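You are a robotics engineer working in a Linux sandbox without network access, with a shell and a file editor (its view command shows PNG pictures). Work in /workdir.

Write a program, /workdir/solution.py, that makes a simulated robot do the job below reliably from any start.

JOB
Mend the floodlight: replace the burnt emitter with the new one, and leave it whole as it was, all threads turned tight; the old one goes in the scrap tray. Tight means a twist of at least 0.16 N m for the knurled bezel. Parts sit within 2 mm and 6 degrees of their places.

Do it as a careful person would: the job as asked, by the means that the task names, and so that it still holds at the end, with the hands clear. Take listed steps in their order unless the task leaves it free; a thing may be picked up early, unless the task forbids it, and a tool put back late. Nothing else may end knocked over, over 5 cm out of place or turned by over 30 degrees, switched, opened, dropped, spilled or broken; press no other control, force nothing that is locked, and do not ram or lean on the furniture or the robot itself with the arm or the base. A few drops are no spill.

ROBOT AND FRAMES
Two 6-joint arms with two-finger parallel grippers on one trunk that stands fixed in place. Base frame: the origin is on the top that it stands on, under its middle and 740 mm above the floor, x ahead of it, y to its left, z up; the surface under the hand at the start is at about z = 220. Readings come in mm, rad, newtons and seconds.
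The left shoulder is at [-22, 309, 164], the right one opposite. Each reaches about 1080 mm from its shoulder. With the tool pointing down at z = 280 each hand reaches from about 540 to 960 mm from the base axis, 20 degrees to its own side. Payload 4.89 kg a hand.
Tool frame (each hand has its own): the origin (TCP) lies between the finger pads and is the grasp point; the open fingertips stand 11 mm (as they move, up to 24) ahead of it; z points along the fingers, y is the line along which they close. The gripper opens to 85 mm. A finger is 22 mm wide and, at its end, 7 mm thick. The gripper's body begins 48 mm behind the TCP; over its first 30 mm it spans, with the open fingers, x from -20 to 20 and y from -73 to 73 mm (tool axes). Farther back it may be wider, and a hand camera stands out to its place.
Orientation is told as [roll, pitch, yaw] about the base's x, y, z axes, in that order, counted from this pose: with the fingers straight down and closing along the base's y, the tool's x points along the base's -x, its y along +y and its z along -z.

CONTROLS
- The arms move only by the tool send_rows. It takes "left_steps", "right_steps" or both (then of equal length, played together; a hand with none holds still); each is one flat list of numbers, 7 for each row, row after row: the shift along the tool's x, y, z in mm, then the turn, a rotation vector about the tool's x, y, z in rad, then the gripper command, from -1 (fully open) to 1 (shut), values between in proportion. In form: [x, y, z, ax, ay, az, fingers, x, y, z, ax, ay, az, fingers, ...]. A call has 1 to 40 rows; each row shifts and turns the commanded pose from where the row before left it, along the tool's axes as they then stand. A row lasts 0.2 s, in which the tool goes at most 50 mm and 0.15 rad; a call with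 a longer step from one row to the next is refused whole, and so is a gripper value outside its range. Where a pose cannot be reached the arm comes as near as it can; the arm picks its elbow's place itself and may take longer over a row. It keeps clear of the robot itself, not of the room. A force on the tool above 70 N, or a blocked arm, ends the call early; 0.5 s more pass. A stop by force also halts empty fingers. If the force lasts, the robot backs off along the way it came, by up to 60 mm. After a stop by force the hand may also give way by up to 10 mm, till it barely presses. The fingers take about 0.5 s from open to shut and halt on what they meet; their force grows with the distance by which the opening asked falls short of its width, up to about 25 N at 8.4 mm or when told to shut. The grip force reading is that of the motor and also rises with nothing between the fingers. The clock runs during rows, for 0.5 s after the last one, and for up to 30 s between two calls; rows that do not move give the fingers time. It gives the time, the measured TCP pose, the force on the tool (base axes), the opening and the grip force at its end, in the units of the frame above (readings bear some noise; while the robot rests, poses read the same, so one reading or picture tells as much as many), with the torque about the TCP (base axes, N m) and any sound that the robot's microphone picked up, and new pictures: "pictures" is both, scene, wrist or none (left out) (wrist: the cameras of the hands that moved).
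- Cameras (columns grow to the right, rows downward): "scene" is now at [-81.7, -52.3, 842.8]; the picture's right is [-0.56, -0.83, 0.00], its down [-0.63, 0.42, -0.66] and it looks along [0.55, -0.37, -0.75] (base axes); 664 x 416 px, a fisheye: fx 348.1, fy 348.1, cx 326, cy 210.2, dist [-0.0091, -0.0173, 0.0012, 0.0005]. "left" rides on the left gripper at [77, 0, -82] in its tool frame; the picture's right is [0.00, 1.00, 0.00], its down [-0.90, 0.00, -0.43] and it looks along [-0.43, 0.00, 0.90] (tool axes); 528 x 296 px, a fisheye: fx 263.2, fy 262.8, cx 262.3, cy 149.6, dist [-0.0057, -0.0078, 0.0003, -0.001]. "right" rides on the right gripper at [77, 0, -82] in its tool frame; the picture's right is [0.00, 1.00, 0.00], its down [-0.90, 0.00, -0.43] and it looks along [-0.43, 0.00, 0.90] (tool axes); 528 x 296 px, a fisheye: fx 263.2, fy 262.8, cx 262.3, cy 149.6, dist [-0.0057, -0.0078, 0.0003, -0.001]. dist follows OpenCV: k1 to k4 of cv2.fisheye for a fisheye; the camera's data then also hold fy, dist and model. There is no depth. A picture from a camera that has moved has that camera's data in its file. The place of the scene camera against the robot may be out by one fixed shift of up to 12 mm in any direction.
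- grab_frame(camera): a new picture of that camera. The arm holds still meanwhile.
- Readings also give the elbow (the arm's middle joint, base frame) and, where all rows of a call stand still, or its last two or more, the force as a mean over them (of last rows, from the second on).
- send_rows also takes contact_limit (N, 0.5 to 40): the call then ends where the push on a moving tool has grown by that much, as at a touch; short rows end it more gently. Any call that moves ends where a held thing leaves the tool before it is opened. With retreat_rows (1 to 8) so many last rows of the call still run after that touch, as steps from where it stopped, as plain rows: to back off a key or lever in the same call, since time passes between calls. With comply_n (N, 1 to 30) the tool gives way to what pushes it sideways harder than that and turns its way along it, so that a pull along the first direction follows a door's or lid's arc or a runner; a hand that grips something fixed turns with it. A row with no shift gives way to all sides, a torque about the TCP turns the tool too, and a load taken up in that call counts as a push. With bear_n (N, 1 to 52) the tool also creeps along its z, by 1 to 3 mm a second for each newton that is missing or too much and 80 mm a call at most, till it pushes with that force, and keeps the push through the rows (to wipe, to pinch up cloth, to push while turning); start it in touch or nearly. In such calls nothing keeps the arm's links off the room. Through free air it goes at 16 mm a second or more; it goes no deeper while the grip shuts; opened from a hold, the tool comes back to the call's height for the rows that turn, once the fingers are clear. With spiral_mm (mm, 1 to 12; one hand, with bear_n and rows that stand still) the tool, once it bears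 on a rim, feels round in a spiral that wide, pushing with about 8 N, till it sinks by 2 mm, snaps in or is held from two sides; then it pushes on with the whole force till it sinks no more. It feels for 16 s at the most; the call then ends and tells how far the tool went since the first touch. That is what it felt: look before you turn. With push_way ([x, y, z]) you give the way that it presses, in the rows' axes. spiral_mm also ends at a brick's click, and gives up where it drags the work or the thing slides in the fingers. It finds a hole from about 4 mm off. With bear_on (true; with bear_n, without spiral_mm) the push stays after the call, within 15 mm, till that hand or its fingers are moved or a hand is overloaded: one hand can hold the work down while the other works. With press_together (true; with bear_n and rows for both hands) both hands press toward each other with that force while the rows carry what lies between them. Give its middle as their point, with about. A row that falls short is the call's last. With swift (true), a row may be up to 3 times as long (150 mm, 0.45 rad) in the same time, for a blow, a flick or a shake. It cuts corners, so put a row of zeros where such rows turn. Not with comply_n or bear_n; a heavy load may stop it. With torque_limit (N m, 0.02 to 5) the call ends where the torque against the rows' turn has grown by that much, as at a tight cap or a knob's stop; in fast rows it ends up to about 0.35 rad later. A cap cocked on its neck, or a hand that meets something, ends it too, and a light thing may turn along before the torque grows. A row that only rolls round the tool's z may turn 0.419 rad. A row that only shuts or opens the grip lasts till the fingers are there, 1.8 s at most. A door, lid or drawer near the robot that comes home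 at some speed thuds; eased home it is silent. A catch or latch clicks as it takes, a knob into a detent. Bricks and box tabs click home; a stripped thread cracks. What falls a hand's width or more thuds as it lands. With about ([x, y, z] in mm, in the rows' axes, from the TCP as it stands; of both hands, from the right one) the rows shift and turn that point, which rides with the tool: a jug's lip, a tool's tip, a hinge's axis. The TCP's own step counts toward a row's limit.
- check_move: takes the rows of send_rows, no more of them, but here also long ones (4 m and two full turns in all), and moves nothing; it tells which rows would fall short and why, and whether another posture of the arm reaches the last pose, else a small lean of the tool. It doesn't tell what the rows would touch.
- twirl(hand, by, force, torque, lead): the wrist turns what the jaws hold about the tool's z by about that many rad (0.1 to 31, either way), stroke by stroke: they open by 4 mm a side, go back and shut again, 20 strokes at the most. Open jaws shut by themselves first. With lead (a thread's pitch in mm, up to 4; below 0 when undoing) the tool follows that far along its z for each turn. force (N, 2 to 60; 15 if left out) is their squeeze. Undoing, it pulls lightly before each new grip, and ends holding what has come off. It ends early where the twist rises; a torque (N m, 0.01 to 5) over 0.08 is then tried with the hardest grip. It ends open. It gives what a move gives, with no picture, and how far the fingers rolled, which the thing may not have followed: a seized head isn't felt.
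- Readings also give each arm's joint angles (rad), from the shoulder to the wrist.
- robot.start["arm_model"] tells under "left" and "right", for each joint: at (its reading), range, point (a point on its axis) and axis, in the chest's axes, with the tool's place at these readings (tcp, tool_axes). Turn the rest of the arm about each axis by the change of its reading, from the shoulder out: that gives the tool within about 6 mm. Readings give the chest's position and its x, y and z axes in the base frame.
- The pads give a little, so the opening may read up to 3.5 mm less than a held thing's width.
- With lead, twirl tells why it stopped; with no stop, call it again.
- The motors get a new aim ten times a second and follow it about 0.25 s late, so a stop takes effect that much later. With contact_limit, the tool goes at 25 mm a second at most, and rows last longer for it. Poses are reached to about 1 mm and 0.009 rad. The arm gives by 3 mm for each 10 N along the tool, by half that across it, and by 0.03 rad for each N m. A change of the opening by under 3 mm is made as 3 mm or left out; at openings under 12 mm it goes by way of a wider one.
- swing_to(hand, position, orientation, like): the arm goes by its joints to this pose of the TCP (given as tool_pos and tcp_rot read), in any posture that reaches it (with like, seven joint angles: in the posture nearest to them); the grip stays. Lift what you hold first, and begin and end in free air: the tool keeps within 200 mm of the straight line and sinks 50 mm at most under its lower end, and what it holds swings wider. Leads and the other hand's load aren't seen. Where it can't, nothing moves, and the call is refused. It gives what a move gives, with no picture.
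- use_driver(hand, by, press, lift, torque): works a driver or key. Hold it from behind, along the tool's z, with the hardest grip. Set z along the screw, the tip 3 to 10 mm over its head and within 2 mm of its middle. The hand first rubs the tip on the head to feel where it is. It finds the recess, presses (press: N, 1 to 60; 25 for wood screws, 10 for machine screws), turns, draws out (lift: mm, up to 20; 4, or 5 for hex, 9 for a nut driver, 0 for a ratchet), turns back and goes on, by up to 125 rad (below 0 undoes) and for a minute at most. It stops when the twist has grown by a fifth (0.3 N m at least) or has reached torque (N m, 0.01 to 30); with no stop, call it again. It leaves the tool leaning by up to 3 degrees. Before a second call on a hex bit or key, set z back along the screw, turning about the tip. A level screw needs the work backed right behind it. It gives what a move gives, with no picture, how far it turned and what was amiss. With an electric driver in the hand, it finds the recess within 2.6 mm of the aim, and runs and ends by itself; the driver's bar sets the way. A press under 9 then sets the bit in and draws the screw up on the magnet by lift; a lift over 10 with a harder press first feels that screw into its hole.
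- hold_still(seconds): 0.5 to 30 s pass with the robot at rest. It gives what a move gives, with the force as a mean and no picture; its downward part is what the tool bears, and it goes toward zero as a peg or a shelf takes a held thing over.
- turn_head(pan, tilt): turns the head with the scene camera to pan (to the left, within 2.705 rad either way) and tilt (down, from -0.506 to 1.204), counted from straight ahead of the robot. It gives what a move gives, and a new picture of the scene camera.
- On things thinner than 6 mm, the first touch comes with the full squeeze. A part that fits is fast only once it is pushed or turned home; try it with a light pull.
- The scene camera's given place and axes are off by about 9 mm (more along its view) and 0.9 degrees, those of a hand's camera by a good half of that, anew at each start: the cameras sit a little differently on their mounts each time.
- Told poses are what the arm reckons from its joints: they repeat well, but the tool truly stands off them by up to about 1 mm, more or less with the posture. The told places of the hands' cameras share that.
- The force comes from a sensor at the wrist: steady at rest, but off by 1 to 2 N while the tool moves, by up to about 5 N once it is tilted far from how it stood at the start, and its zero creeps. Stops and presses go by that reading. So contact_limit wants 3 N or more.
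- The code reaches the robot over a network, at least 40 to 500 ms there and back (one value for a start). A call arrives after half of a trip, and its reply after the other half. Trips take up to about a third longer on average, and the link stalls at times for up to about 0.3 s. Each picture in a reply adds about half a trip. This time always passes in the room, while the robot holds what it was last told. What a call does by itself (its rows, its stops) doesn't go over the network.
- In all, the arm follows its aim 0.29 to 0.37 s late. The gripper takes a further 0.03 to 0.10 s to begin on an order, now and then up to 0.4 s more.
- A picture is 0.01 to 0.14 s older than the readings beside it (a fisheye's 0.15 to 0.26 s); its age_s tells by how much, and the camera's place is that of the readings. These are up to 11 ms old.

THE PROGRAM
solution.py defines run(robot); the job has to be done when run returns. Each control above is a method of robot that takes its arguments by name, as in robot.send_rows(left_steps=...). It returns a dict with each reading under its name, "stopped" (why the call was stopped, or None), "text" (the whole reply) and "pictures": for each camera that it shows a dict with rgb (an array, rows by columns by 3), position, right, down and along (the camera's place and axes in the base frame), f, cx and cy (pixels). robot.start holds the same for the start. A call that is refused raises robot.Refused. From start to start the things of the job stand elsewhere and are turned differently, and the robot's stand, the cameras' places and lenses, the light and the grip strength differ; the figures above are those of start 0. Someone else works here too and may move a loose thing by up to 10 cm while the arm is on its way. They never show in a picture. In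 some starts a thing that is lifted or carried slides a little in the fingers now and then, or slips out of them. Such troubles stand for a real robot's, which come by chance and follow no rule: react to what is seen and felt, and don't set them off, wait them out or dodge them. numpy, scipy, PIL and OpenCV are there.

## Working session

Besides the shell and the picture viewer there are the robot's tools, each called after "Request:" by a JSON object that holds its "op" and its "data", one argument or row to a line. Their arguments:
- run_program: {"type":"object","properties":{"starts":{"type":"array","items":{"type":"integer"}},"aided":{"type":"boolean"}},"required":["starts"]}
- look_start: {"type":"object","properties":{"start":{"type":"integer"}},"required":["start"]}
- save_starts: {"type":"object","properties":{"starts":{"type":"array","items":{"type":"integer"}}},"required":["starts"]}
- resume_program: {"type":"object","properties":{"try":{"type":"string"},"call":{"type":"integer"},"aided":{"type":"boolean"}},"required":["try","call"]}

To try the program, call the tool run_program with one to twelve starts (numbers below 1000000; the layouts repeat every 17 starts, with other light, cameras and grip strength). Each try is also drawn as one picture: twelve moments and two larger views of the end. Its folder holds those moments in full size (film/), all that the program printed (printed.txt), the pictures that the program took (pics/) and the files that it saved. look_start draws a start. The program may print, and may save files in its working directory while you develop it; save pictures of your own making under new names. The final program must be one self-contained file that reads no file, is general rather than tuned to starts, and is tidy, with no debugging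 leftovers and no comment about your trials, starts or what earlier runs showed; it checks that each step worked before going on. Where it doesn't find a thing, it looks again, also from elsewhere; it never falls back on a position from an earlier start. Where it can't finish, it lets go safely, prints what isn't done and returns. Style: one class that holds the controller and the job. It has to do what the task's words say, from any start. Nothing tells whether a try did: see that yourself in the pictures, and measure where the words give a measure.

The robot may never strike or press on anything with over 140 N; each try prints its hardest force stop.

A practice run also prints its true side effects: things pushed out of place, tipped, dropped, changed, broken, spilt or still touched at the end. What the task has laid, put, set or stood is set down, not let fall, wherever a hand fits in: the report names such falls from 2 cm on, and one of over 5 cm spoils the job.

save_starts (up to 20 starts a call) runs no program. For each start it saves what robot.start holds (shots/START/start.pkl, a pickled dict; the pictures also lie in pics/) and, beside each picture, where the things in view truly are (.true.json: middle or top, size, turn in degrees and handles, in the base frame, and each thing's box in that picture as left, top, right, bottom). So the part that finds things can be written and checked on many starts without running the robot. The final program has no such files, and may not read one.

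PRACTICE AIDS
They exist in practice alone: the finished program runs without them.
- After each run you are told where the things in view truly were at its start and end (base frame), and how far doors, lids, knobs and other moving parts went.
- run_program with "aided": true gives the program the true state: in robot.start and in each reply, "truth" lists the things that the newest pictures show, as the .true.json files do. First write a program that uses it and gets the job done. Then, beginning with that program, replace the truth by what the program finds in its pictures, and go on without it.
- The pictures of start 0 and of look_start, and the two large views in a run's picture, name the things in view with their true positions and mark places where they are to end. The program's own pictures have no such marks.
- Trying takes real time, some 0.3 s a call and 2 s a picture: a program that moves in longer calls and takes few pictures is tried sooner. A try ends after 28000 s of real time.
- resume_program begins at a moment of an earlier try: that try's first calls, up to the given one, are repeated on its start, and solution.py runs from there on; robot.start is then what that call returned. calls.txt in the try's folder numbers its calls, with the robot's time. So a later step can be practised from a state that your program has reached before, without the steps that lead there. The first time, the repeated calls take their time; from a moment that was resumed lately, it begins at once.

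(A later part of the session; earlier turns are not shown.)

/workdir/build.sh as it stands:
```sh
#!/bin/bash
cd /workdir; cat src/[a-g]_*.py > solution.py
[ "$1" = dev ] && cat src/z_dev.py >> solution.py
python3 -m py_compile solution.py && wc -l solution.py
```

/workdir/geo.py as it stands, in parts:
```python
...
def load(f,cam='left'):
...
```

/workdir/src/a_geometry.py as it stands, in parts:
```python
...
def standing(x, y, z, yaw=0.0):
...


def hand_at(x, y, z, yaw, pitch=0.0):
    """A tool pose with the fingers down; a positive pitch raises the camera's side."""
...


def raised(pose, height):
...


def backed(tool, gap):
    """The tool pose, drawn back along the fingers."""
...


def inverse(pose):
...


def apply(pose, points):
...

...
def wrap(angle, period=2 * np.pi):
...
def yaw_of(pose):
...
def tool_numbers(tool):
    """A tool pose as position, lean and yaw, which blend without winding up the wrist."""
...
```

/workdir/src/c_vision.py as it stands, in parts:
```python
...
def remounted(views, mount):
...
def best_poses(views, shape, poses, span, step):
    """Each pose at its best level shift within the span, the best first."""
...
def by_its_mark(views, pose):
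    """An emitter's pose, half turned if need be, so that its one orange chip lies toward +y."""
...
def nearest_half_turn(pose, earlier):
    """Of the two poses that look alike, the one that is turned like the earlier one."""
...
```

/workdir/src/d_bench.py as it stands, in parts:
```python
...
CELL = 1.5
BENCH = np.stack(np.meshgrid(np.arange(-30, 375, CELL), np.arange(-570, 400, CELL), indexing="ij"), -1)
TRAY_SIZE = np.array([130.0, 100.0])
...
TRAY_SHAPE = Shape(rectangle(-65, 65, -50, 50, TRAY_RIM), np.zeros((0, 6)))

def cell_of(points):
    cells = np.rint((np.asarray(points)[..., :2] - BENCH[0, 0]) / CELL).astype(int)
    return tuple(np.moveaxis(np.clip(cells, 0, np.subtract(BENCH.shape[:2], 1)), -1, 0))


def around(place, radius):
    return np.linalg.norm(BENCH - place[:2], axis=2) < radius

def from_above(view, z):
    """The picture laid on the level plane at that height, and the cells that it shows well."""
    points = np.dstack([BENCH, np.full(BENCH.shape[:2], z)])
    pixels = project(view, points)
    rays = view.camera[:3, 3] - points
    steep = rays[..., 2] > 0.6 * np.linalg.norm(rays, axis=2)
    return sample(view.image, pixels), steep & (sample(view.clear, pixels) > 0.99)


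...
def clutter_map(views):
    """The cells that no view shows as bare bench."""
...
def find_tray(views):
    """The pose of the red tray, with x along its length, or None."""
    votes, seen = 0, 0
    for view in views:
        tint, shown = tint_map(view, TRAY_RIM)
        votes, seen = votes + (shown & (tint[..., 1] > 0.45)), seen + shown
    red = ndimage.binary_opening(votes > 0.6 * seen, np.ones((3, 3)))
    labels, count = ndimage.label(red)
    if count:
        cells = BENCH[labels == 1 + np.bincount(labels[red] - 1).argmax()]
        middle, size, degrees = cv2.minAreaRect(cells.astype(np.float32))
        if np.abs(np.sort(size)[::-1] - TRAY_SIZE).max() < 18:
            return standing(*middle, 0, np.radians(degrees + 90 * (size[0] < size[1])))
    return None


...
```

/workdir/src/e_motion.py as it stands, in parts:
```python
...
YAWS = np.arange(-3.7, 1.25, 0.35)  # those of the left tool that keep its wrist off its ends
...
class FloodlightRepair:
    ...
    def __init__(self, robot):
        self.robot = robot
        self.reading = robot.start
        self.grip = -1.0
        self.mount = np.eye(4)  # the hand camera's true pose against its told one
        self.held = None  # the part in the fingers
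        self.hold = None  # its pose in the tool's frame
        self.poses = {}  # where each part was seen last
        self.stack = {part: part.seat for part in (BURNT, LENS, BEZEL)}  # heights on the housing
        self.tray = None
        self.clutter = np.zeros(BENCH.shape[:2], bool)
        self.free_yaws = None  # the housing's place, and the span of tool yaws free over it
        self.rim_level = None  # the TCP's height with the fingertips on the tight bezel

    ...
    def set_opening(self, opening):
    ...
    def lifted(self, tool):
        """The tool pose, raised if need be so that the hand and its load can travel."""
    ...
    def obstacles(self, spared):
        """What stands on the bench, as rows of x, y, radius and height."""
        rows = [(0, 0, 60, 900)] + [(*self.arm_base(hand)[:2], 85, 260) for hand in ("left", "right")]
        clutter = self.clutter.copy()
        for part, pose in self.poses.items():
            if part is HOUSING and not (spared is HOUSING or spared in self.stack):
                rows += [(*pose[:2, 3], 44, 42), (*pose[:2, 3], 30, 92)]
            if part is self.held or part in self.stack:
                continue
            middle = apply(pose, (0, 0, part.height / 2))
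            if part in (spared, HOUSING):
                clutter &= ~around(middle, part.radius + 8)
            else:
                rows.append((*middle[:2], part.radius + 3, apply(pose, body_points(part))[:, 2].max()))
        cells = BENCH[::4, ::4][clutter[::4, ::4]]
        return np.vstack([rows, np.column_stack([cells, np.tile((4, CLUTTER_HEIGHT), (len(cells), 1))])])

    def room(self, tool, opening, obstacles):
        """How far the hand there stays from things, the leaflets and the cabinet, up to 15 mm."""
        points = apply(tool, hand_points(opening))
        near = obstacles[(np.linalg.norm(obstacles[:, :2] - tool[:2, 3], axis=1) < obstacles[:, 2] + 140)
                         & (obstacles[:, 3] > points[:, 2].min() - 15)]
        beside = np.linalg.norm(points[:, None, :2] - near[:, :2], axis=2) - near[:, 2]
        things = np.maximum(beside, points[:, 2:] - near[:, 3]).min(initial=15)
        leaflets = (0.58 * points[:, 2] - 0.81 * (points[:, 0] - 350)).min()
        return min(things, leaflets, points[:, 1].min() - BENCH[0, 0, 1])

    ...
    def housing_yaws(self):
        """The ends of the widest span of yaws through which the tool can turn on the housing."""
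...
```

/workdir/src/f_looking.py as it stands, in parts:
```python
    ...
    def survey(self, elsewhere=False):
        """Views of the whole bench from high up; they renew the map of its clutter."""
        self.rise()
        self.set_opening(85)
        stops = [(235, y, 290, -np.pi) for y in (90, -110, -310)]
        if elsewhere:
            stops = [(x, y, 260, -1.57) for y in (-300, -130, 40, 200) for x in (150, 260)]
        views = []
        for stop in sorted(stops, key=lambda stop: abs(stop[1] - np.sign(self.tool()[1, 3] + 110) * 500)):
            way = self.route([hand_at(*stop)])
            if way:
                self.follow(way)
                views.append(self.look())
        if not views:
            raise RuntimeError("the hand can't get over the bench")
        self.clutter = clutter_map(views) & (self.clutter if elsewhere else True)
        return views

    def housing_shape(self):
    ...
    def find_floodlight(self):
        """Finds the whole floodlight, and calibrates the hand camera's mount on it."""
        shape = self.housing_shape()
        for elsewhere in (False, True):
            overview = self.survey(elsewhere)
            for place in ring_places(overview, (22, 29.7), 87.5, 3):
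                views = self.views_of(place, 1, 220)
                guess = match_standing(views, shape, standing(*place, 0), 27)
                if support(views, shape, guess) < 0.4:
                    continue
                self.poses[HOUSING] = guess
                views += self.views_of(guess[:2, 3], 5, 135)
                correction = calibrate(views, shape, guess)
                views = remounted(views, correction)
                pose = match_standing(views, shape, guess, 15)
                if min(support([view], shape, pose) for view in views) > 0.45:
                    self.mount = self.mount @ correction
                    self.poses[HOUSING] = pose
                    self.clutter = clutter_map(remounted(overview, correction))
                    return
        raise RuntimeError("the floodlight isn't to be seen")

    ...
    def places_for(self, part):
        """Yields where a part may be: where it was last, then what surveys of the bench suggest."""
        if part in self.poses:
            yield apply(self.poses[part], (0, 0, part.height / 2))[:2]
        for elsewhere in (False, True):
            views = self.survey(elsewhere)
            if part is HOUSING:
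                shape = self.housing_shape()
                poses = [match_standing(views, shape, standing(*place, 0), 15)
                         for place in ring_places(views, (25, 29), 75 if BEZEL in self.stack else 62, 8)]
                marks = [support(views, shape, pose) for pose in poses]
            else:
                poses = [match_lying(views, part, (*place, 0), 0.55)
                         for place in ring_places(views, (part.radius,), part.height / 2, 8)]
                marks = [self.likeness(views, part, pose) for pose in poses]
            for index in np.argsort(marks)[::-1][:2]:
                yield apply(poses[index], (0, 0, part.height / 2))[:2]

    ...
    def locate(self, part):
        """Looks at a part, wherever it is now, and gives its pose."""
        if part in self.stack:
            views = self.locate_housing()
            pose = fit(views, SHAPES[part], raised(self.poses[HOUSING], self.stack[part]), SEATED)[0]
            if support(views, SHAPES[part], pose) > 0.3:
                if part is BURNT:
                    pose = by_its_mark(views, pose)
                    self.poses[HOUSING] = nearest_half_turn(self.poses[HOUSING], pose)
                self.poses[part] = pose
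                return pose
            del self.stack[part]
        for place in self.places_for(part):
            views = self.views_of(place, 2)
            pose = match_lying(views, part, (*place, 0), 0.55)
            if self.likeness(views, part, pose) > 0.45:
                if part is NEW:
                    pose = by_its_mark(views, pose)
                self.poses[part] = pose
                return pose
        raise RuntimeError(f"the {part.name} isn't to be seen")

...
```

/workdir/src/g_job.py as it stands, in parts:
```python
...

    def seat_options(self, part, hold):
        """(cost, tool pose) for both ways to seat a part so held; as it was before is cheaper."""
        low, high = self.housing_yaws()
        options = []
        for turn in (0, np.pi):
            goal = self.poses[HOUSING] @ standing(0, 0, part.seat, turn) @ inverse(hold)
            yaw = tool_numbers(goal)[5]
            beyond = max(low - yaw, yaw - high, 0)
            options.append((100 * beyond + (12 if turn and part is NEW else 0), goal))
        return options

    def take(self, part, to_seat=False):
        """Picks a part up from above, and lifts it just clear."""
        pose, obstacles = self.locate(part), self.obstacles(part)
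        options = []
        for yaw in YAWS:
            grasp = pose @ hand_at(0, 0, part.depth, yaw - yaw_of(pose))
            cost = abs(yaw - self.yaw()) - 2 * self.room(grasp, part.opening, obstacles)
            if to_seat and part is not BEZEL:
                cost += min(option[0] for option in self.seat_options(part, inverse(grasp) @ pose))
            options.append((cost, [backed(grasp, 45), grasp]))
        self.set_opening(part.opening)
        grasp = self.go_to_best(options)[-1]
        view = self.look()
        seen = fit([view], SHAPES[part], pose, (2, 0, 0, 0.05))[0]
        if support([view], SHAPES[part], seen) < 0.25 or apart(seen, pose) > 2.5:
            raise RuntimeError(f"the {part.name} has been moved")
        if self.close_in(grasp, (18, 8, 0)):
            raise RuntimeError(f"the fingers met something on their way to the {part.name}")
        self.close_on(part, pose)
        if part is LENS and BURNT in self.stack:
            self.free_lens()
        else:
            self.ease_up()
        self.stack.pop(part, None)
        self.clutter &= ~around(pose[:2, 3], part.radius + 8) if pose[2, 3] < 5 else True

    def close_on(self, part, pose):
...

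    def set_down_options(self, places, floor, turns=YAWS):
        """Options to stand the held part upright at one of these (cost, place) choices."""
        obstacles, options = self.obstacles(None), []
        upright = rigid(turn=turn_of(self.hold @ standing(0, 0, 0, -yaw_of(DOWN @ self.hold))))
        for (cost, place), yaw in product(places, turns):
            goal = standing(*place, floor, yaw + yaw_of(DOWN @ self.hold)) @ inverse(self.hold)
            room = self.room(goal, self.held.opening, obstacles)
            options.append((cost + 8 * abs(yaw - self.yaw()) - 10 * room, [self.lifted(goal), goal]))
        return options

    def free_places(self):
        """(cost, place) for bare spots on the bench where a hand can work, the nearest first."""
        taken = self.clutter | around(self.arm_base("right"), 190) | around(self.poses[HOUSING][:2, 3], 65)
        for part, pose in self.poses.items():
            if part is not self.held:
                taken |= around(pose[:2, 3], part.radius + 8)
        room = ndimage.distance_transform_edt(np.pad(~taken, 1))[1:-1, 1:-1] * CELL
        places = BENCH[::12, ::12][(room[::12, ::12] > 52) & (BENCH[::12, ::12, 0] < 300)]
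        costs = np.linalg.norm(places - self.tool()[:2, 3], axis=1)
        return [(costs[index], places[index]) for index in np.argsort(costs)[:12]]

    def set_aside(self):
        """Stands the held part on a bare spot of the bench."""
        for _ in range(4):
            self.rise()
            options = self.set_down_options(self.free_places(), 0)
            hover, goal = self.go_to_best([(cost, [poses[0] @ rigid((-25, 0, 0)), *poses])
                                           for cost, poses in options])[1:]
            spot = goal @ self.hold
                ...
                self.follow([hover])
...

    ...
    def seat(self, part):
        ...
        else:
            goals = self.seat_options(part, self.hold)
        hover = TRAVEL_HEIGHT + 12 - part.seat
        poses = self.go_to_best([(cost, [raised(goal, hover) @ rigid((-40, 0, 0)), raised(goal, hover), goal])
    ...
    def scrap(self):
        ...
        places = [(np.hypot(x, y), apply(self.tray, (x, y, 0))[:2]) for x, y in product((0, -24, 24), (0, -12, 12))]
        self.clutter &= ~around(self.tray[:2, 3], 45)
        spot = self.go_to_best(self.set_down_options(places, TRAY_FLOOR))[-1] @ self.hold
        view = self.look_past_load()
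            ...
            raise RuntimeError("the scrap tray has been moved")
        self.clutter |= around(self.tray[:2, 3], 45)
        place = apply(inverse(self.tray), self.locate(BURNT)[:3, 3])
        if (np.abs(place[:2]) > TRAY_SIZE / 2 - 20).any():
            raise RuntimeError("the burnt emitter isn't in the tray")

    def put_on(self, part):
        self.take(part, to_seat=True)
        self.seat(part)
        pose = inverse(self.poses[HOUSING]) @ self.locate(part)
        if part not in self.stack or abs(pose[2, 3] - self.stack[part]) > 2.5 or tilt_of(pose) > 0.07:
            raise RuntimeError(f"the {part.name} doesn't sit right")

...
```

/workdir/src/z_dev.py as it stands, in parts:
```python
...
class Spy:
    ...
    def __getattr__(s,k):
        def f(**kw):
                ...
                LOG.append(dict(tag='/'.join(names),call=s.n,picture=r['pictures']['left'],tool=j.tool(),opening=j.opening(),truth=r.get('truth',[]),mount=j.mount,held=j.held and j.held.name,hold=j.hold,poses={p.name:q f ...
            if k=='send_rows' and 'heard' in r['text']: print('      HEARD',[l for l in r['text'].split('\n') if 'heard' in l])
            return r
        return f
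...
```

```bash
cd /workdir && python3 - <<'E'
import re
def sub(f,a,b,c=1):
    s=open(f).read(); assert a in s,(f,a); open(f,'w').write(s.replace(a,b,c))
E_='src/e_motion.py'; F='src/f_looking.py'; G='src/g_job.py'; D='src/d_bench.py'
sub(D,'''def cell_of(points):
    cells = np.rint((np.asarray(points)[..., :2] - BENCH[0, 0]) / CELL).astype(int)
    return tuple(np.moveaxis(np.clip(cells, 0, np.subtract(BENCH.shape[:2], 1)), -1, 0))


''','')
sub(D,'''def from_above(''','''def over_tray(tray, places, margin):
    """Which of these level places lie within the tray's rim, widened by the margin."""
    return (np.abs((places - tray[:2, 3]) @ tray[:2, :2]) < TRAY_SIZE / 2 + margin).all(-1)


def from_above(''')
sub(D,'''            return standing(*middle, 0, np.radians(degrees + 90 * (size[0] < size[1])))
''','''            guess = standing(*middle, 0, np.radians(degrees + 90 * (size[0] < size[1])))
            return fit(views, TRAY_SHAPE, best_poses(views, TRAY_SHAPE, [guess], 9, 1.5)[0], STANDING)[0]
''')
sub(E_,'''        self.tray = None
''','''        self.emitter_turn = 0.0  # how the emitter was turned on the housing
        self.tray = None
''')
sub(E_,'''        clutter = self.clutter.copy()
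''','''        clutter = self.clutter.copy()
        if self.tray is not None:
            clutter &= ~over_tray(self.tray, BENCH, 10)
            rows += [(x, y, 4, z) for x, y, z in apply(self.tray, TRAY_SHAPE.edges[::3, :3])]
''')
sub(E_,'''        return min(things, leaflets, points[:, 1].min() - BENCH[0, 0, 1])''','''        return min(things, leaflets, points[:, 1].min() - BENCH[0, 0, 1], 15 + 8 * points[:, 2].min())''')
sub(F,'''they renew the map of its clutter."""''','''they renew its clutter's map and the tray's pose."""''')
sub(F,'''        self.clutter = clutter_map(views) & (self.clutter if elsewhere else True)
        return views
''','''        self.chart(views)
        return views

    def chart(self, views):
        self.clutter, self.tray = clutter_map(views), find_tray(views)
''')
sub(F,"self.clutter = clutter_map(remounted(overview, correction))","self.chart(remounted(overview, correction))")
sub(F,'''                    self.poses[HOUSING] = nearest_half_turn(self.poses[HOUSING], pose)
''','''                    self.emitter_turn = np.pi * (pose[:3, 0] @ self.poses[HOUSING][:3, 0] < 0)
''')
sub(F,'''                    pose = by_its_mark(views, pose)
                self.poses[part] = pose
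                return pose
        raise''','''                    pose = by_its_mark(views, pose)
                elif part in self.poses:
                    pose = nearest_half_turn(pose, self.poses[part])
                self.poses[part] = pose
                return pose
        raise''')
sub(F,'''            pose = fit(views, SHAPES[part], raised(self.poses[HOUSING], self.stack[part]), SEATED)[0]''','''            pose = fit(views, SHAPES[part], raised(self.poses[HOUSING], self.stack[part]), SEATED)[0]''')
sub(F,'''            views = self.survey(elsewhere)
            guess = find_tray(views)
            if guess is not None:
                self.tray = fit(views, TRAY_SHAPE, best_poses(views, TRAY_SHAPE, [guess], 9, 1.5)[0], STANDING)[0]
                return
''','''            self.survey(elsewhere)
            if self.tray is not None:
                return
''')
s=open(G).read()
a=s.index('    def seat_options'); b=s.index('        self.set_opening(part.opening)\n        grasp = self.go_to_best')
s=s[:a]+'''    def seat_of(self, part):
        return self.poses[HOUSING] @ standing(0, 0, part.seat, self.emitter_turn * (part is NEW))

    def beyond_wrist(self, part, hold):
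        """By what angle the wrist falls short of seating a part that is held so."""
        low, high = self.housing_yaws()
        yaw = tool_numbers(self.seat_of(part) @ inverse(hold))[5]
        return 0 if part is BEZEL else max(low - yaw, yaw - high, 0)

    def take(self, part, to_seat=False):
        """Picks a part up from above, and lifts it just clear.

        An emitter is taken with its pin holes beside the fingers, or else higher than the pins.
        """
        pose, obstacles = self.locate(part), self.obstacles(part)
        options = []
        for yaw in YAWS:
            over_pins = part in (BURNT, NEW) and abs(np.cos(yaw - yaw_of(pose))) < 0.87
            grasp = pose @ hand_at(0, 0, part.depth + 5 * over_pins, yaw - yaw_of(pose))
            cost = abs(yaw - self.yaw()) + 20 * over_pins - 2 * self.room(grasp, part.opening, obstacles)
            if to_seat and self.beyond_wrist(part, inverse(grasp) @ pose):
                cost += 25
            options.append((cost, [backed(grasp, 45), grasp]))
'''+s[b:]
open(G,'w').write(s)
sub(G,'''        self.clutter &= ~around(pose[:2, 3], part.radius + 8) if pose[2, 3] < 5 else True
''','''        if pose[2, 3] < 3:
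            self.clutter &= ~around(pose[:2, 3], part.radius + 8)
''')
s=open(G).read()
a=s.index('    def set_down_options'); b=s.index('    def free_places')
s=s[:a]+'''    def set_down_options(self, places, floor, facing=None):
        """Options to stand the held part at one of these (cost, place) choices, facing that yaw."""
        obstacles, options = self.obstacles(None), []
        for (cost, place), yaw in product(places, YAWS):
            spot = standing(*place, floor, yaw + yaw_of(DOWN @ self.hold))
            goal = spot @ inverse(self.hold)
            cost += 8 * abs(yaw - self.yaw()) if facing is None else 150 * abs(wrap(yaw_of(spot) - facing))
            options.append((cost - 10 * self.room(goal, self.held.opening, obstacles), [self.lifted(goal), goal]))
        return options

'''+s[b:]
open(G,'w').write(s)
sub(G,'def set_aside(self):','def set_aside(self, facing=None):')
sub(G,'self.set_down_options(self.free_places(), 0)','self.set_down_options(self.free_places(), 0, facing)')
sub(G,'''            goals = self.seat_options(part, self.hold)
''','''            goals = [(turn, self.seat_of(part) @ standing(0, 0, 0, turn) @ inverse(self.hold))
                     for turn in (0, np.pi)]
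''')
sub(G,'''        self.clutter &= ~around(self.tray[:2, 3], 45)
''','')
sub(G,'''        self.clutter |= around(self.tray[:2, 3], 45)
        place = apply(inverse(self.tray), self.locate(BURNT)[:3, 3])
        if (np.abs(place[:2]) > TRAY_SIZE / 2 - 20).any():
''','''        if not over_tray(self.tray, self.locate(BURNT)[:2, 3], -20):
''')
sub(G,'''        self.take(part, to_seat=True)
''','''        self.take(part, to_seat=True)
        if self.beyond_wrist(part, self.hold) > 0.1:
            self.set_aside(facing=yaw_of(self.seat_of(part)))
            self.take(part, to_seat=True)
''')
E
python3 - <<'E'
s=open('/workdir/src/z_dev.py').read()
s=s.replace("""            if k=='send_rows' and 'heard' in r['text']: print('      HEARD',[l for l in r['text'].split('\\n') if 'heard' in l])""","""            if k=='send_rows' and ('sound' in r or 'heard' in r['text'] or r['stopped']): print(f"      #{s.n} {r['clock']:.0f}s",r['stopped'],r.get('sound'),[l for l in r['text'].split('\\n') if 'heard' in l],np.round(r['left_tool_pos']))""")
open('/workdir/src/z_dev.py','w').write(s)
E
./build.sh dev; python3 -c "
import pickle
s=pickle.load(open('/workdir/shots/0/start.pkl','rb')); print(s['arm_model']['left']); print(list(s))"
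```

```text
1266 solution.py
{'at': [0.63216, 0.28239, 0.0, 1.37008, 1.65248, 1.57097, 0.63146], 'range': [[-2.96706, 2.96706], [-1.65806, 1.95477], [0.0, 0.0], [0.03491, 2.86234], [-1.15192, 4.76475], [-2.96706, 2.96706], [-3.05433, 3.05433]], 'point': [[60.0, 420.0, 0.0], [-21.5, 308.7, 0.0], [-21.5, 308.7, 0.0], [151.4, 344.4, 408.2], [466.6, 113.5, 376.3], [391.5, 11.1, 376.3], [472.2, -48.0, 276.3]], 'axis': [[0.0, 0.0, -1.0], [0.5909, 0.8067, 0.0], [0.0, 0.0, 0.0], [0.5909, 0.8067, 0.0], [-0.5909, -0.8067, 0.0], [0.8068, -0.5909, 0.0001], [-0.0001, 0.0, 1.0]], 'slides': [False, False, False, False, False, False, False], 'tcp': [472.2, -48.0, 134.2], 'tool_axes': [[-1.0, 0.0006, -0.0001], [0.0006, 1.0, 0.0], [0.0001, 0.0, -1.0]]}
['stopped', 'text', 'clock', 'left_tool_pos', 'left_tcp_rot', 'left_force', 'left_wrist_torque', 'left_width', 'left_grip_force', 'left_joint angles', 'left_elbow', 'right_tool_pos', 'right_tcp_rot', 'right_force', 'right_wrist_torque', 'right_width', 'right_grip_force', 'right_joint angles', 'right_elbow', 'chest position', 'chest axes', 'head pan, tilt', 'pictures', 'arm_model']
```

Request:
{"op": "run_program", "data": {
  "starts": [3,10,14,6],
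  "aided": true
}}

```text
start 3: the program ran to its end; ended at 964 s after 562 calls; force stops 0; side effects: none; picture: runs/030_start3/film.png
truly, at the start (base frame, mm): floodlight housing middle [177.0, -162.0, 39.0], turned -89.0 degrees; emitter middle [185.0, -282.0, 8.0], turned -73.0 degrees; lens plate middle [177.0, -162.0, 78.0], turned -89.0 degrees; knurled bezel middle [177.0, -162.0, 72.0], turned -89.0 degrees; burnt emitter middle [177.0, -162.0, 77.0], turned -89.0 degrees; flood scrap top [246.0, -416.0, 4.0], turned -87.0 degrees; leaflet middle [461.0, -281.0, 133.0], turned -91.0 degrees; ribbed block middle [248.0, -30.0, 8.0], turned -90.0 degrees; scrap tray middle [246.0, -416.0, 14.0], turned -87.0 degrees; leaflet middle [487.0, 290.0, 133.0], turned -90.0 degrees; ribbed block middle [138.0, -30.0, 8.0], turned -90.0 degrees
truly, at the end (base frame, mm): floodlight housing middle [178.0, -161.0, 39.0], turned -88.0 degrees; emitter middle [185.0, -282.0, 8.0], turned -73.0 degrees; lens plate middle [294.0, 148.0, 6.0], turned 12.0 degrees; knurled bezel middle [259.0, -248.0, 16.0], turned -83.0 degrees; burnt emitter middle [299.0, 53.0, 8.0], turned 12.0 degrees; flood scrap top [246.0, -416.0, 4.0], turned -87.0 degrees; blue balun carton middle [208.0, 290.0, 8.0], turned -86.0 degrees; brown mailer right inner wall middle [102.0, 415.0, 2.0], turned to 0.0 degrees (shut 90.0, open 0.0); brown mailer right wall top middle [102.0, 451.0, 2.0], turned to 0.0 degrees (shut 90.0, open 0.0); leaflet middle [487.0, 290.0, 133.0], turned -90.0 degrees; brown mailer right back ear middle [191.0, 500.0, 2.0], turned to 0.0 degrees (shut 90.0, open 0.0); brown mailer right outer wall middle [102.0, 488.0, 2.0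], turned to -0.0 degrees (shut 90.0, open 0.0); brown mailer right lid wing middle [280.0, 508.0, 2.0], turned to 0.0 degrees (shut 90.0, open 0.0); brown mailer right front ear middle [13.0, 500.0, 2.0], turned to -0.0 degrees (shut 90.0, open 0.0); ribbed block middle [248.0, -30.0, 8.0], turned -90.0 degrees; brown mailer back wall middle [192.0, 620.0, 2.0], turned to -0.0 degrees (shut 90.0, open 0.0)
truly, parts that move: brown mailer right inner wall turns from 90 (shut) to 0 (open) degrees: 0 at the start, 0 to 0 on the way, 0 at the end; brown mailer right lid wing turns from 90 (shut) to 0 (open) degrees: 0 at the start, 0 to 0 on the way, 0 at the end; brown mailer right back ear turns from 90 (shut) to 0 (open) degrees: 0 at the start, 0 to 0 on the way, 0 at the end; brown mailer right outer wall turns from 90 (shut) to 0 (open) degrees: -0 at the start, -0 to -0 on the way, -0 at the end; brown mailer right wall top turns from 90 (shut) to 0 (open) degrees: 0 at the start, 0 to 0 on the way, 0 at the end; brown mailer back wall turns from 90 (shut) to 0 (open) degrees: -0 at the start, -0 to -0 on the way, -0 at the end; brown mailer lid turns from 90 (shut) to 0 (open) degrees: -0 at the start, -0 to -0 on the way, -0 at the end; brown mailer right front ear turns from 90 (shut) to 0 (open) degrees: -0 at the start, -0 to -0 on the way, -0 at the end
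ble: the housing isn't to be seen.
#351 p78 613s housing_in([2], 18) -> False <[ 177.2 -159.9    0. ] y92.8 t0.0>
#360 p81 628s survey(False) -> [3] 
#366 p83 642s housing_in([2], 18) -> False <[ 177.  -160.1    0. ] y92.8 t0.0>
#372 p85 652s housing_in([2], 18) -> False <[ 277.9 -372.6    0. ] y92.8 t0.0>
#396 p93 681s survey(True) -> [8] 
#402 p95 701s housing_in([2], 18) -> False <[ 178.  -159.4    0. ] y92.8 t0.0>
#418 p97 722s housing_in([2], 18) -> False <[211.4 294.1   0. ] y92.8 t0.0>
#418 locate(lens plate) !! the housing isn't to be seen | flo[178,-161,39]-88/0 knu[259,-248,16]-83/0 len[294,148,6]12/0 bur[299,53,8]12/0 emi[185,-282,8]-73/0
#418 take(lens plate) !! the housing isn't to be seen | 
Trouble: the housing isn't to be seen.
#424 p99 733s housing_in([2], 18) -> False <[ 177.2 -159.9    0. ] y92.8 t0.0>
#433 p102 747s survey(False) -> [3] 
#439 p104 761s housing_in([2], 18) -> False <[ 177.4 -159.9    0. ] y92.8 t0.0>
#445 p106 771s housing_in([2], 18) -> False <[ 277.8 -370.9    0. ] y92.8 t0.0>
#469 p114 800s survey(True) -> [8] 
#475 p116 822s housing_in([2], 18) -> False <[ 177.9 -159.4    0. ] y92.8 t0.0>
#488 p118 840s housing_in([2], 18) -> False <[211.4 293.2   0. ] y92.8 t0.0>
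#488 locate(lens plate) !! the housing isn't to be seen | flo[178,-161,39]-88/0 knu[259,-248,16]-83/0 len[294,148,6]12/0 bur[299,53,8]12/0 emi[185,-282,8]-73/0
#488 take(lens plate) !! the housing isn't to be seen | 
Trouble: the housing isn't to be seen.
#494 p120 851s housing_in([2], 18) -> False <[ 177.2 -159.9    0. ] y92.8 t0.0>
#503 p123 865s survey(False) -> [3] 
#509 p125 880s housing_in([2], 18) -> False <[ 177.1 -160.     0. ] y92.8 t0.0>
#515 p127 890s housing_in([2], 18) -> False <[ 274.2 -371.7    0. ] y92.8 t0.0>
#539 p135 919s survey(True) -> [8] 
#545 p137 940s housing_in([2], 18) -> False <[ 177.9 -159.3    0. ] y92.8 t0.0>
#561 p139 961s housing_in([2], 18) -> False <[211.3 294.2   0. ] y92.8 t0.0>
#561 locate(lens plate) !! the housing isn't to be seen | flo[178,-161,39]-88/0 knu[259,-248,16]-83/0 len[294,148,6]12/0 bur[299,53,8]12/0 emi[185,-282,8]-73/0
#561 take(lens plate) !! the housing isn't to be seen | 
Trouble: the housing isn't to be seen.
Not done: take the lens plate off; put the burnt emitter in the scrap tray; put the new emitter on; put the lens plate back; put the bezel back; tighten the bezel
calls 562 checks 197 pics 139 flo[178,-161,39]-88/0 knu[259,-248,16]-83/0 len[294,148,6]12/0 bur[299,53,8]12/0 emi[185,-282,8]-73/0

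start 10: the program ran to its end; ended at 938 s after 614 calls; force stops 0; side effects: none; picture: runs/030_start10/film.png
truly, at the start (base frame, mm): floodlight housing middle [224.0, -222.0, 39.0], turned -148.0 degrees; emitter middle [195.0, -117.0, 8.0], turned 40.0 degrees; lens plate middle [224.0, -222.0, 78.0], turned -148.0 degrees; knurled bezel middle [224.0, -222.0, 72.0], turned -148.0 degrees; burnt emitter middle [224.0, -222.0, 77.0], turned -148.0 degrees; flood scrap top [231.0, -397.0, 4.0], turned -83.0 degrees; leaflet middle [463.0, -211.0, 133.0], turned -89.0 degrees; top tool cabinet drawer middle [251.0, -900.0, 132.0], slid to 0.0 (shut 0.0, open 375.0); ribbed block middle [248.0, -30.0, 8.0], turned -90.0 degrees; ribbed block middle [138.0, -30.0, 8.0], turned -90.0 degrees; second tool cabinet drawer middle [251.0, -900.0, 39.0], slid to 0.0 (shut 0.0, open 375.0); leaflet middle [487.0, 290.0, 133.0], turned -90.0 degrees
truly, at the end (base frame, mm): floodlight housing middle [222.0, -224.0, 39.0], turned -148.0 degrees; emitter middle [195.0, -117.0, 8.0], turned 40.0 degrees; lens plate middle [296.0, 168.0, 6.0], turned -148.0 degrees; knurled bezel middle [116.0, -174.0, 16.0], turned -80.0 degrees; burnt emitter middle [235.0, 112.0, 8.0], turned -148.0 degrees; flood scrap top [231.0, -397.0, 4.0], turned -83.0 degrees; blue balun carton middle [208.0, 290.0, 8.0], turned -86.0 degrees; brown mailer right inner wall middle [102.0, 415.0, 2.0], turned to 0.0 degrees (shut 90.0, open 0.0); leaflet middle [487.0, 290.0, 133.0], turned -90.0 degrees; brown mailer right wall top middle [102.0, 451.0, 2.0], turned to 0.0 degrees (shut 90.0, open 0.0); brown mailer right back ear middle [191.0, 500.0, 2.0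], turned to 0.0 degrees (shut 90.0, open 0.0); brown mailer right lid wing middle [280.0, 508.0, 2.0], turned to 0.0 degrees (shut 90.0, open 0.0); brown mailer right outer wall middle [102.0, 488.0, 2.0], turned to -0.0 degrees (shut 90.0, open 0.0); ribbed block middle [248.0, -30.0, 8.0], turned -90.0 degrees; brown mailer right front ear middle [13.0, 500.0, 2.0], turned to -0.0 degrees (shut 90.0, open 0.0); ribbed block middle [138.0, -30.0, 8.0], turned -90.0 degrees
truly, parts that move: top tool cabinet drawer slides from 0 (shut) to 375 (open) mm: 0 at the start, 0 to 0 on the way, 0 at the end; second tool cabinet drawer slides from 0 (shut) to 375 (open) mm: 0 at the start, 0 to 0 on the way, 0 at the end; brown mailer right inner wall turns from 90 (shut) to 0 (open) degrees: 0 at the start, 0 to 0 on the way, 0 at the end; brown mailer right lid wing turns from 90 (shut) to 0 (open) degrees: 0 at the start, 0 to 0 on the way, 0 at the end; brown mailer right back ear turns from 90 (shut) to 0 (open) degrees: 0 at the start, 0 to 0 on the way, 0 at the end; brown mailer right outer wall turns from 90 (shut) to 0 (open) degrees: -0 at the start, -0 to -0 on the way, -0 at the end; brown mailer right wall top turns from 90 (shut) to 0 (open) degrees: 0 at the start, 0 to 0 on the way, 0 at the end; brown mailer back wall turns from 90 (shut) to 0 (open) degrees: -0 at the start, -0 to -0 on the way, -0 at the end
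o be seen.
#395 p85 626s housing_in([2], 18) -> False <[ 220.8 -224.4    0. ] y32.4 t0.0>
#404 p88 639s survey(False) -> [3] 
#410 p90 652s housing_in([2], 18) -> False <[ 221.  -224.1    0. ] y32.4 t0.0>
#416 p92 661s housing_in([2], 18) -> False <[ 263.2 -354.     0. ] y32.4 t0.0>
#440 p100 686s survey(True) -> [8] 
#446 p102 706s housing_in([2], 18) -> False <[ 220.8 -223.8    0. ] y32.4 t0.0>
#465 p104 724s housing_in([2], 18) -> False <[187.9 289.5   0. ] y32.4 t0.0>
#465 locate(lens plate) !! the housing isn't to be seen | flo[222,-224,39]-148/0 knu[116,-174,16]-80/0 len[296,168,6]-148/0 bur[235,112,8]-148/0 emi[195,-117,8]40/0
#465 take(lens plate) !! the housing isn't to be seen | 
Trouble: the housing isn't to be seen.
#471 p106 734s housing_in([2], 18) -> False <[ 220.8 -224.4    0. ] y32.4 t0.0>
#480 p109 747s survey(False) -> [3] 
#486 p111 760s housing_in([2], 18) -> False <[ 220.8 -224.2    0. ] y32.4 t0.0>
#492 p113 768s housing_in([2], 18) -> False <[ 262.7 -361.     0. ] y32.4 t0.0>
#516 p121 794s survey(True) -> [8] 
#522 p123 815s housing_in([2], 18) -> False <[ 220.8 -223.7    0. ] y32.4 t0.0>
#539 p125 831s housing_in([2], 18) -> False <[189.4 289.2   0. ] y32.4 t0.0>
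#539 locate(lens plate) !! the housing isn't to be seen | flo[222,-224,39]-148/0 knu[116,-174,16]-80/0 len[296,168,6]-148/0 bur[235,112,8]-148/0 emi[195,-117,8]40/0
#539 take(lens plate) !! the housing isn't to be seen | 
Trouble: the housing isn't to be seen.
#545 p127 842s housing_in([2], 18) -> False <[ 220.8 -224.4    0. ] y32.4 t0.0>
#554 p130 852s survey(False) -> [3] 
#560 p132 865s housing_in([2], 18) -> False <[ 221.2 -223.8    0. ] y32.4 t0.0>
#566 p134 873s housing_in([2], 18) -> False <[ 263.3 -355.8    0. ] y32.4 t0.0>
#590 p142 898s survey(True) -> [8] 
#596 p144 918s housing_in([2], 18) -> False <[ 220.7 -223.6    0. ] y32.4 t0.0>
#613 p146 935s housing_in([2], 18) -> False <[188.4 289.9   0. ] y32.4 t0.0>
#613 locate(lens plate) !! the housing isn't to be seen | flo[222,-224,39]-148/0 knu[116,-174,16]-80/0 len[296,168,6]-148/0 bur[235,112,8]-148/0 emi[195,-117,8]40/0
#613 take(lens plate) !! the housing isn't to be seen | 
Trouble: the housing isn't to be seen.
Not done: take the lens plate off; put the burnt emitter in the scrap tray; put the new emitter on; put the lens plate back; put the bezel back; tighten the bezel
calls 614 checks 214 pics 146 flo[222,-224,39]-148/0 knu[116,-174,16]-80/0 len[296,168,6]-148/0 bur[235,112,8]-148/0 emi[195,-117,8]40/0

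start 14: the program ran to its end; ended at 772 s after 550 calls; force stops 0; side effects: none; picture: runs/030_start14/film.png
truly, at the start (base frame, mm): floodlight housing middle [199.0, -193.0, 39.0], turned -71.0 degrees; emitter middle [168.0, -101.0, 8.0], turned -15.0 degrees; lens plate middle [199.0, -193.0, 78.0], turned -71.0 degrees; knurled bezel middle [199.0, -193.0, 72.0], turned -71.0 degrees; burnt emitter middle [199.0, -193.0, 77.0], turned -71.0 degrees; flood scrap top [268.0, -406.0, 4.0], turned -61.0 degrees; leaflet middle [467.0, -206.0, 133.0], turned -91.0 degrees; ribbed block middle [248.0, -30.0, 8.0], turned -90.0 degrees; leaflet middle [487.0, 290.0, 133.0], turned -90.0 degrees; top tool cabinet drawer middle [251.0, -900.0, 132.0], slid to 0.0 (shut 0.0, open 375.0)
truly, at the end (base frame, mm): floodlight housing middle [198.0, -200.0, 39.0], turned -71.0 degrees; emitter middle [168.0, -101.0, 8.0], turned -15.0 degrees; lens plate middle [277.0, 61.0, 9.0], turned 9.0 degrees; knurled bezel middle [295.0, -263.0, 16.0], turned -48.0 degrees; burnt emitter middle [277.0, 62.0, 8.0], turned 9.0 degrees; flood scrap top [268.0, -406.0, 4.0], turned -61.0 degrees; blue balun carton middle [208.0, 290.0, 8.0], turned -86.0 degrees; brown mailer right inner wall middle [102.0, 415.0, 2.0], turned to 0.0 degrees (shut 90.0, open 0.0); brown mailer right wall top middle [102.0, 451.0, 2.0], turned to 0.0 degrees (shut 90.0, open 0.0); leaflet middle [487.0, 290.0, 133.0], turned -90.0 degrees; brown mailer right back ear middle [191.0, 500.0, 2.0], turned to 0.0 degrees (shut 90.0, open 0.0); brown mailer right outer wall middle [102.0, 488.0, 2.0], turned to -0.0 degrees (shut 90.0, open 0.0); brown mailer right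 lid wing middle [281.0, 508.0, 2.0], turned to 0.0 degrees (shut 90.0, open 0.0); brown mailer right front ear middle [13.0, 500.0, 2.0], turned to -0.0 degrees (shut 90.0, open 0.0); ribbed block middle [248.0, -30.0, 8.0], turned -90.0 degrees; ribbed block middle [138.0, -30.0, 8.0], turned -90.0 degrees
truly, parts that move: top tool cabinet drawer slides from 0 (shut) to 375 (open) mm: 0 at the start, 0 to 0 on the way, 0 at the end; brown mailer right inner wall turns from 90 (shut) to 0 (open) degrees: 0 at the start, 0 to 0 on the way, 0 at the end; brown mailer right lid wing turns from 90 (shut) to 0 (open) degrees: 0 at the start, 0 to 0 on the way, 0 at the end; brown mailer right back ear turns from 90 (shut) to 0 (open) degrees: 0 at the start, 0 to 0 on the way, 0 at the end; brown mailer right front ear turns from 90 (shut) to 0 (open) degrees: -0 at the start, -0 to -0 on the way, -0 at the end; brown mailer right wall top turns from 90 (shut) to 0 (open) degrees: 0 at the start, 0 to 0 on the way, 0 at the end; brown mailer right outer wall turns from 90 (shut) to 0 (open) degrees: -0 at the start, -0 to -0 on the way, -0 at the end; brown mailer lid turns from 90 (shut) to 0 (open) degrees: -0 at the start, -0 to -0 on the way, -0 at the end
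: the housing isn't to be seen.
#332 p77 486s housing_in([2], 18) -> False <[ 197.  -198.9    0. ] y109.1 t0.0>
#341 p80 498s survey(False) -> [3] 
#347 p82 511s housing_in([2], 18) -> False <[ 197.3 -201.     0. ] y109.1 t0.0>
#353 p84 518s housing_in([2], 18) -> False <[ 295.2 -255.8    0. ] y109.1 t0.0>
#377 p92 540s survey(True) -> [8] 
#383 p94 559s housing_in([2], 18) -> False <[ 197.7 -200.6    0. ] y109.1 t0.0>
#398 p96 573s housing_in([2], 18) -> False <[211.4 290.    0. ] y109.1 t0.0>
#398 locate(lens plate) !! the housing isn't to be seen | flo[198,-200,39]-71/0 knu[295,-263,16]-48/0 len[277,61,9]9/0 bur[277,62,8]9/0 emi[168,-101,8]-15/0
#398 take(lens plate) !! the housing isn't to be seen | 
Trouble: the housing isn't to be seen.
#404 p98 582s housing_in([2], 18) -> False <[ 197.  -198.9    0. ] y109.1 t0.0>
#413 p101 596s survey(False) -> [3] 
#419 p103 609s housing_in([2], 18) -> False <[ 197.4 -201.3    0. ] y109.1 t0.0>
#425 p105 617s housing_in([2], 18) -> False <[ 280.8 -359.9    0. ] y109.1 t0.0>
#449 p113 638s survey(True) -> [8] 
#455 p115 657s housing_in([2], 18) -> False <[ 197.7 -200.6    0. ] y109.1 t0.0>
#476 p117 672s housing_in([2], 18) -> False <[189.6 288.1   0. ] y109.1 t0.0>
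#476 locate(lens plate) !! the housing isn't to be seen | flo[198,-200,39]-71/0 knu[295,-263,16]-48/0 len[277,61,9]9/0 bur[277,62,8]9/0 emi[168,-101,8]-15/0
#476 take(lens plate) !! the housing isn't to be seen | 
Trouble: the housing isn't to be seen.
#482 p119 681s housing_in([2], 18) -> False <[ 197.  -198.9    0. ] y109.1 t0.0>
#491 p122 692s survey(False) -> [3] 
#497 p124 705s housing_in([2], 18) -> False <[ 197.4 -201.1    0. ] y109.1 t0.0>
#503 p126 712s housing_in([2], 18) -> False <[ 295.  -255.9    0. ] y109.1 t0.0>
#527 p134 733s survey(True) -> [8] 
#533 p136 753s housing_in([2], 18) -> False <[ 197.6 -200.6    0. ] y109.1 t0.0>
#549 p138 769s housing_in([2], 18) -> False <[211.2 290.2   0. ] y109.1 t0.0>
#549 locate(lens plate) !! the housing isn't to be seen | flo[198,-200,39]-71/0 knu[295,-263,16]-48/0 len[277,61,9]9/0 bur[277,62,8]9/0 emi[168,-101,8]-15/0
#549 take(lens plate) !! the housing isn't to be seen | 
Trouble: the housing isn't to be seen.
Not done: take the lens plate off; put the burnt emitter in the scrap tray; put the new emitter on; put the lens plate back; put the bezel back; tighten the bezel
calls 550 checks 192 pics 138 flo[198,-200,39]-71/0 knu[295,-263,16]-48/0 len[277,61,9]9/0 bur[277,62,8]9/0 emi[168,-101,8]-15/0

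start 6: the program ran to its end; ended at 907 s after 530 calls; force stops 0; side effects: none; picture: runs/030_start6/film.png
truly, at the start (base frame, mm): floodlight housing middle [168.0, -324.0, 39.0], turned -80.0 degrees; emitter middle [115.0, -169.0, 8.0], turned -126.0 degrees; lens plate middle [168.0, -324.0, 78.0], turned -80.0 degrees; knurled bezel middle [168.0, -324.0, 72.0], turned -80.0 degrees; burnt emitter middle [168.0, -324.0, 77.0], turned -80.0 degrees; flood scrap top [286.0, -308.0, 4.0], turned -89.0 degrees; leaflet middle [477.0, -180.0, 133.0], turned -88.0 degrees; scrap tray middle [286.0, -308.0, 14.0], turned -89.0 degrees; ribbed block middle [248.0, -30.0, 8.0], turned -90.0 degrees; ribbed block middle [138.0, -30.0, 8.0], turned -90.0 degrees; white keypad middle [28.0, -105.0, 8.0], turned -89.0 degrees; leaflet middle [487.0, 290.0, 133.0], turned -90.0 degrees
truly, at the end (base frame, mm): floodlight housing middle [171.0, -329.0, 39.0], turned -80.0 degrees; emitter middle [171.0, -329.0, 77.0], turned -79.0 degrees; lens plate middle [171.0, -329.0, 78.0], turned -79.0 degrees; knurled bezel middle [171.0, -329.0, 72.0], turned 180.0 degrees; burnt emitter middle [289.0, -308.0, 12.0], turned -78.0 degrees; flood scrap top [286.0, -308.0, 4.0], turned -89.0 degrees; scrap tray middle [286.0, -308.0, 14.0], turned -89.0 degrees; white keypad middle [28.0, -105.0, 8.0], turned -89.0 degrees; leaflet middle [477.0, -180.0, 133.0], turned -88.0 degrees; ribbed block middle [138.0, -30.0, 8.0], turned -90.0 degrees; ribbed block middle [248.0, -30.0, 8.0], turned -90.0 degrees
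e held thing left the tool; the commanded pose is now the measured one None [] [ 171. -327.  120.]
#488 p82 827s housing_in([1], 6) -> True <[ 171.1 -327.     0. ] y99.9 t0.0>
#491 p82 835s press_rim(-1.60, 28) -> 0.02 z110.5 F[-1.9, 6.9, 28.6] T0.02 w44.5
#492 p82 838s turn_rim(1.75, 0.15, 28) -> False z110.2 F[-2.2, 2.9, 29.5] T0.06 w44.5 rise 1.30 yaw -3.35
      #493 840s stopped in row 3 (left hand): the held thing left the tool; the commanded pose is now the measured one None [] [ 171. -327.  120.]
#497 p83 846s housing_in([1], 6) -> True <[ 171.2 -327.2    0. ] y99.9 t0.0>
#500 p83 853s press_rim(-1.60, 28) -> 0.02 z110.2 F[-2.0, 7.0, 27.9] T0.01 w44.1
#501 p83 857s turn_rim(1.75, 0.15, 28) -> False z109.7 F[-3.0, 4.1, 28.8] T0.05 w44.5 rise 0.80 yaw -3.35
      #502 858s stopped in row 3 (left hand): the held thing left the tool; the commanded pose is now the measured one None [] [ 171. -327.  110.]
#506 p84 864s housing_in([1], 6) -> True <[ 171.4 -327.5    0. ] y99.9 t0.0>
#509 p84 871s press_rim(-1.60, 28) -> 0.03 z109.8 F[-1.8, 6.8, 27.7] T0.01 w44.5
      #510 874s stopped in row 10 (left hand): the torque grew by the amount asked; the commanded pose is now the measured one None [] [ 172. -329.  110.]
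#510 p84 874s turn_rim(1.75, 0.15, 28) -> True z110.2 F[0.8, 0.2, 1.6] T-0.03 w42.6 rise 1.30 yaw -2.72
#514 p85 879s housing_in([1], 6) -> True <[ 171.3 -327.6    0. ] y101.3 t0.0>
#517 p85 886s press_rim(-1.60, 28) -> 0.02 z109.3 F[-2.0, 7.8, 29.7] T0.03 w44.5
      #518 887s stopped in row 2 (left hand): the torque grew by the amount asked; the commanded pose is now the measured one None [] [ 172. -329.  110.]
#518 p85 887s turn_rim(1.75, 0.15, 28) -> True z109.8 F[-1.5, -1.2, 2.5] T0.0 w42.6 rise 0.90 yaw -1.61
#519 p85 889s screw_down() -> None 
#522 p86 891s housing_in([1], 6) -> True <[ 171.5 -327.8    0. ] y101.5 t0.0>
#525 p86 898s press_rim(-1.60, 45) -> 0.03 z109.2 F[-2.5, 9.7, 45.9] T0.01 w46.0
#526 p86 900s turn_rim(0.07, 0.03, 45) -> False z109.2 F[-2.4, 9.3, 45.8] T0.28 w46.0 rise 0.30 yaw -1.66
#527 p86 901s turn_rim(0.03, 0.03, 45) -> False z109.2 F[-3.1, 5.9, 45.6] T0.62 w46.0 rise 0.30 yaw -1.68
      #528 903s stopped in row 3 (left hand): the held thing left the tool; the commanded pose is now the measured one None [] [ 172. -328.  111.]
The bezel took 0.59 N m.
The floodlight is mended.
calls 530 checks 106 pics 86 flo[171,-329,39]-79/0 knu[171,-329,72]-176/0 len[171,-329,78]-78/0 bur[289,-308,12]-78/0 emi[171,-328,77]-78/0
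```

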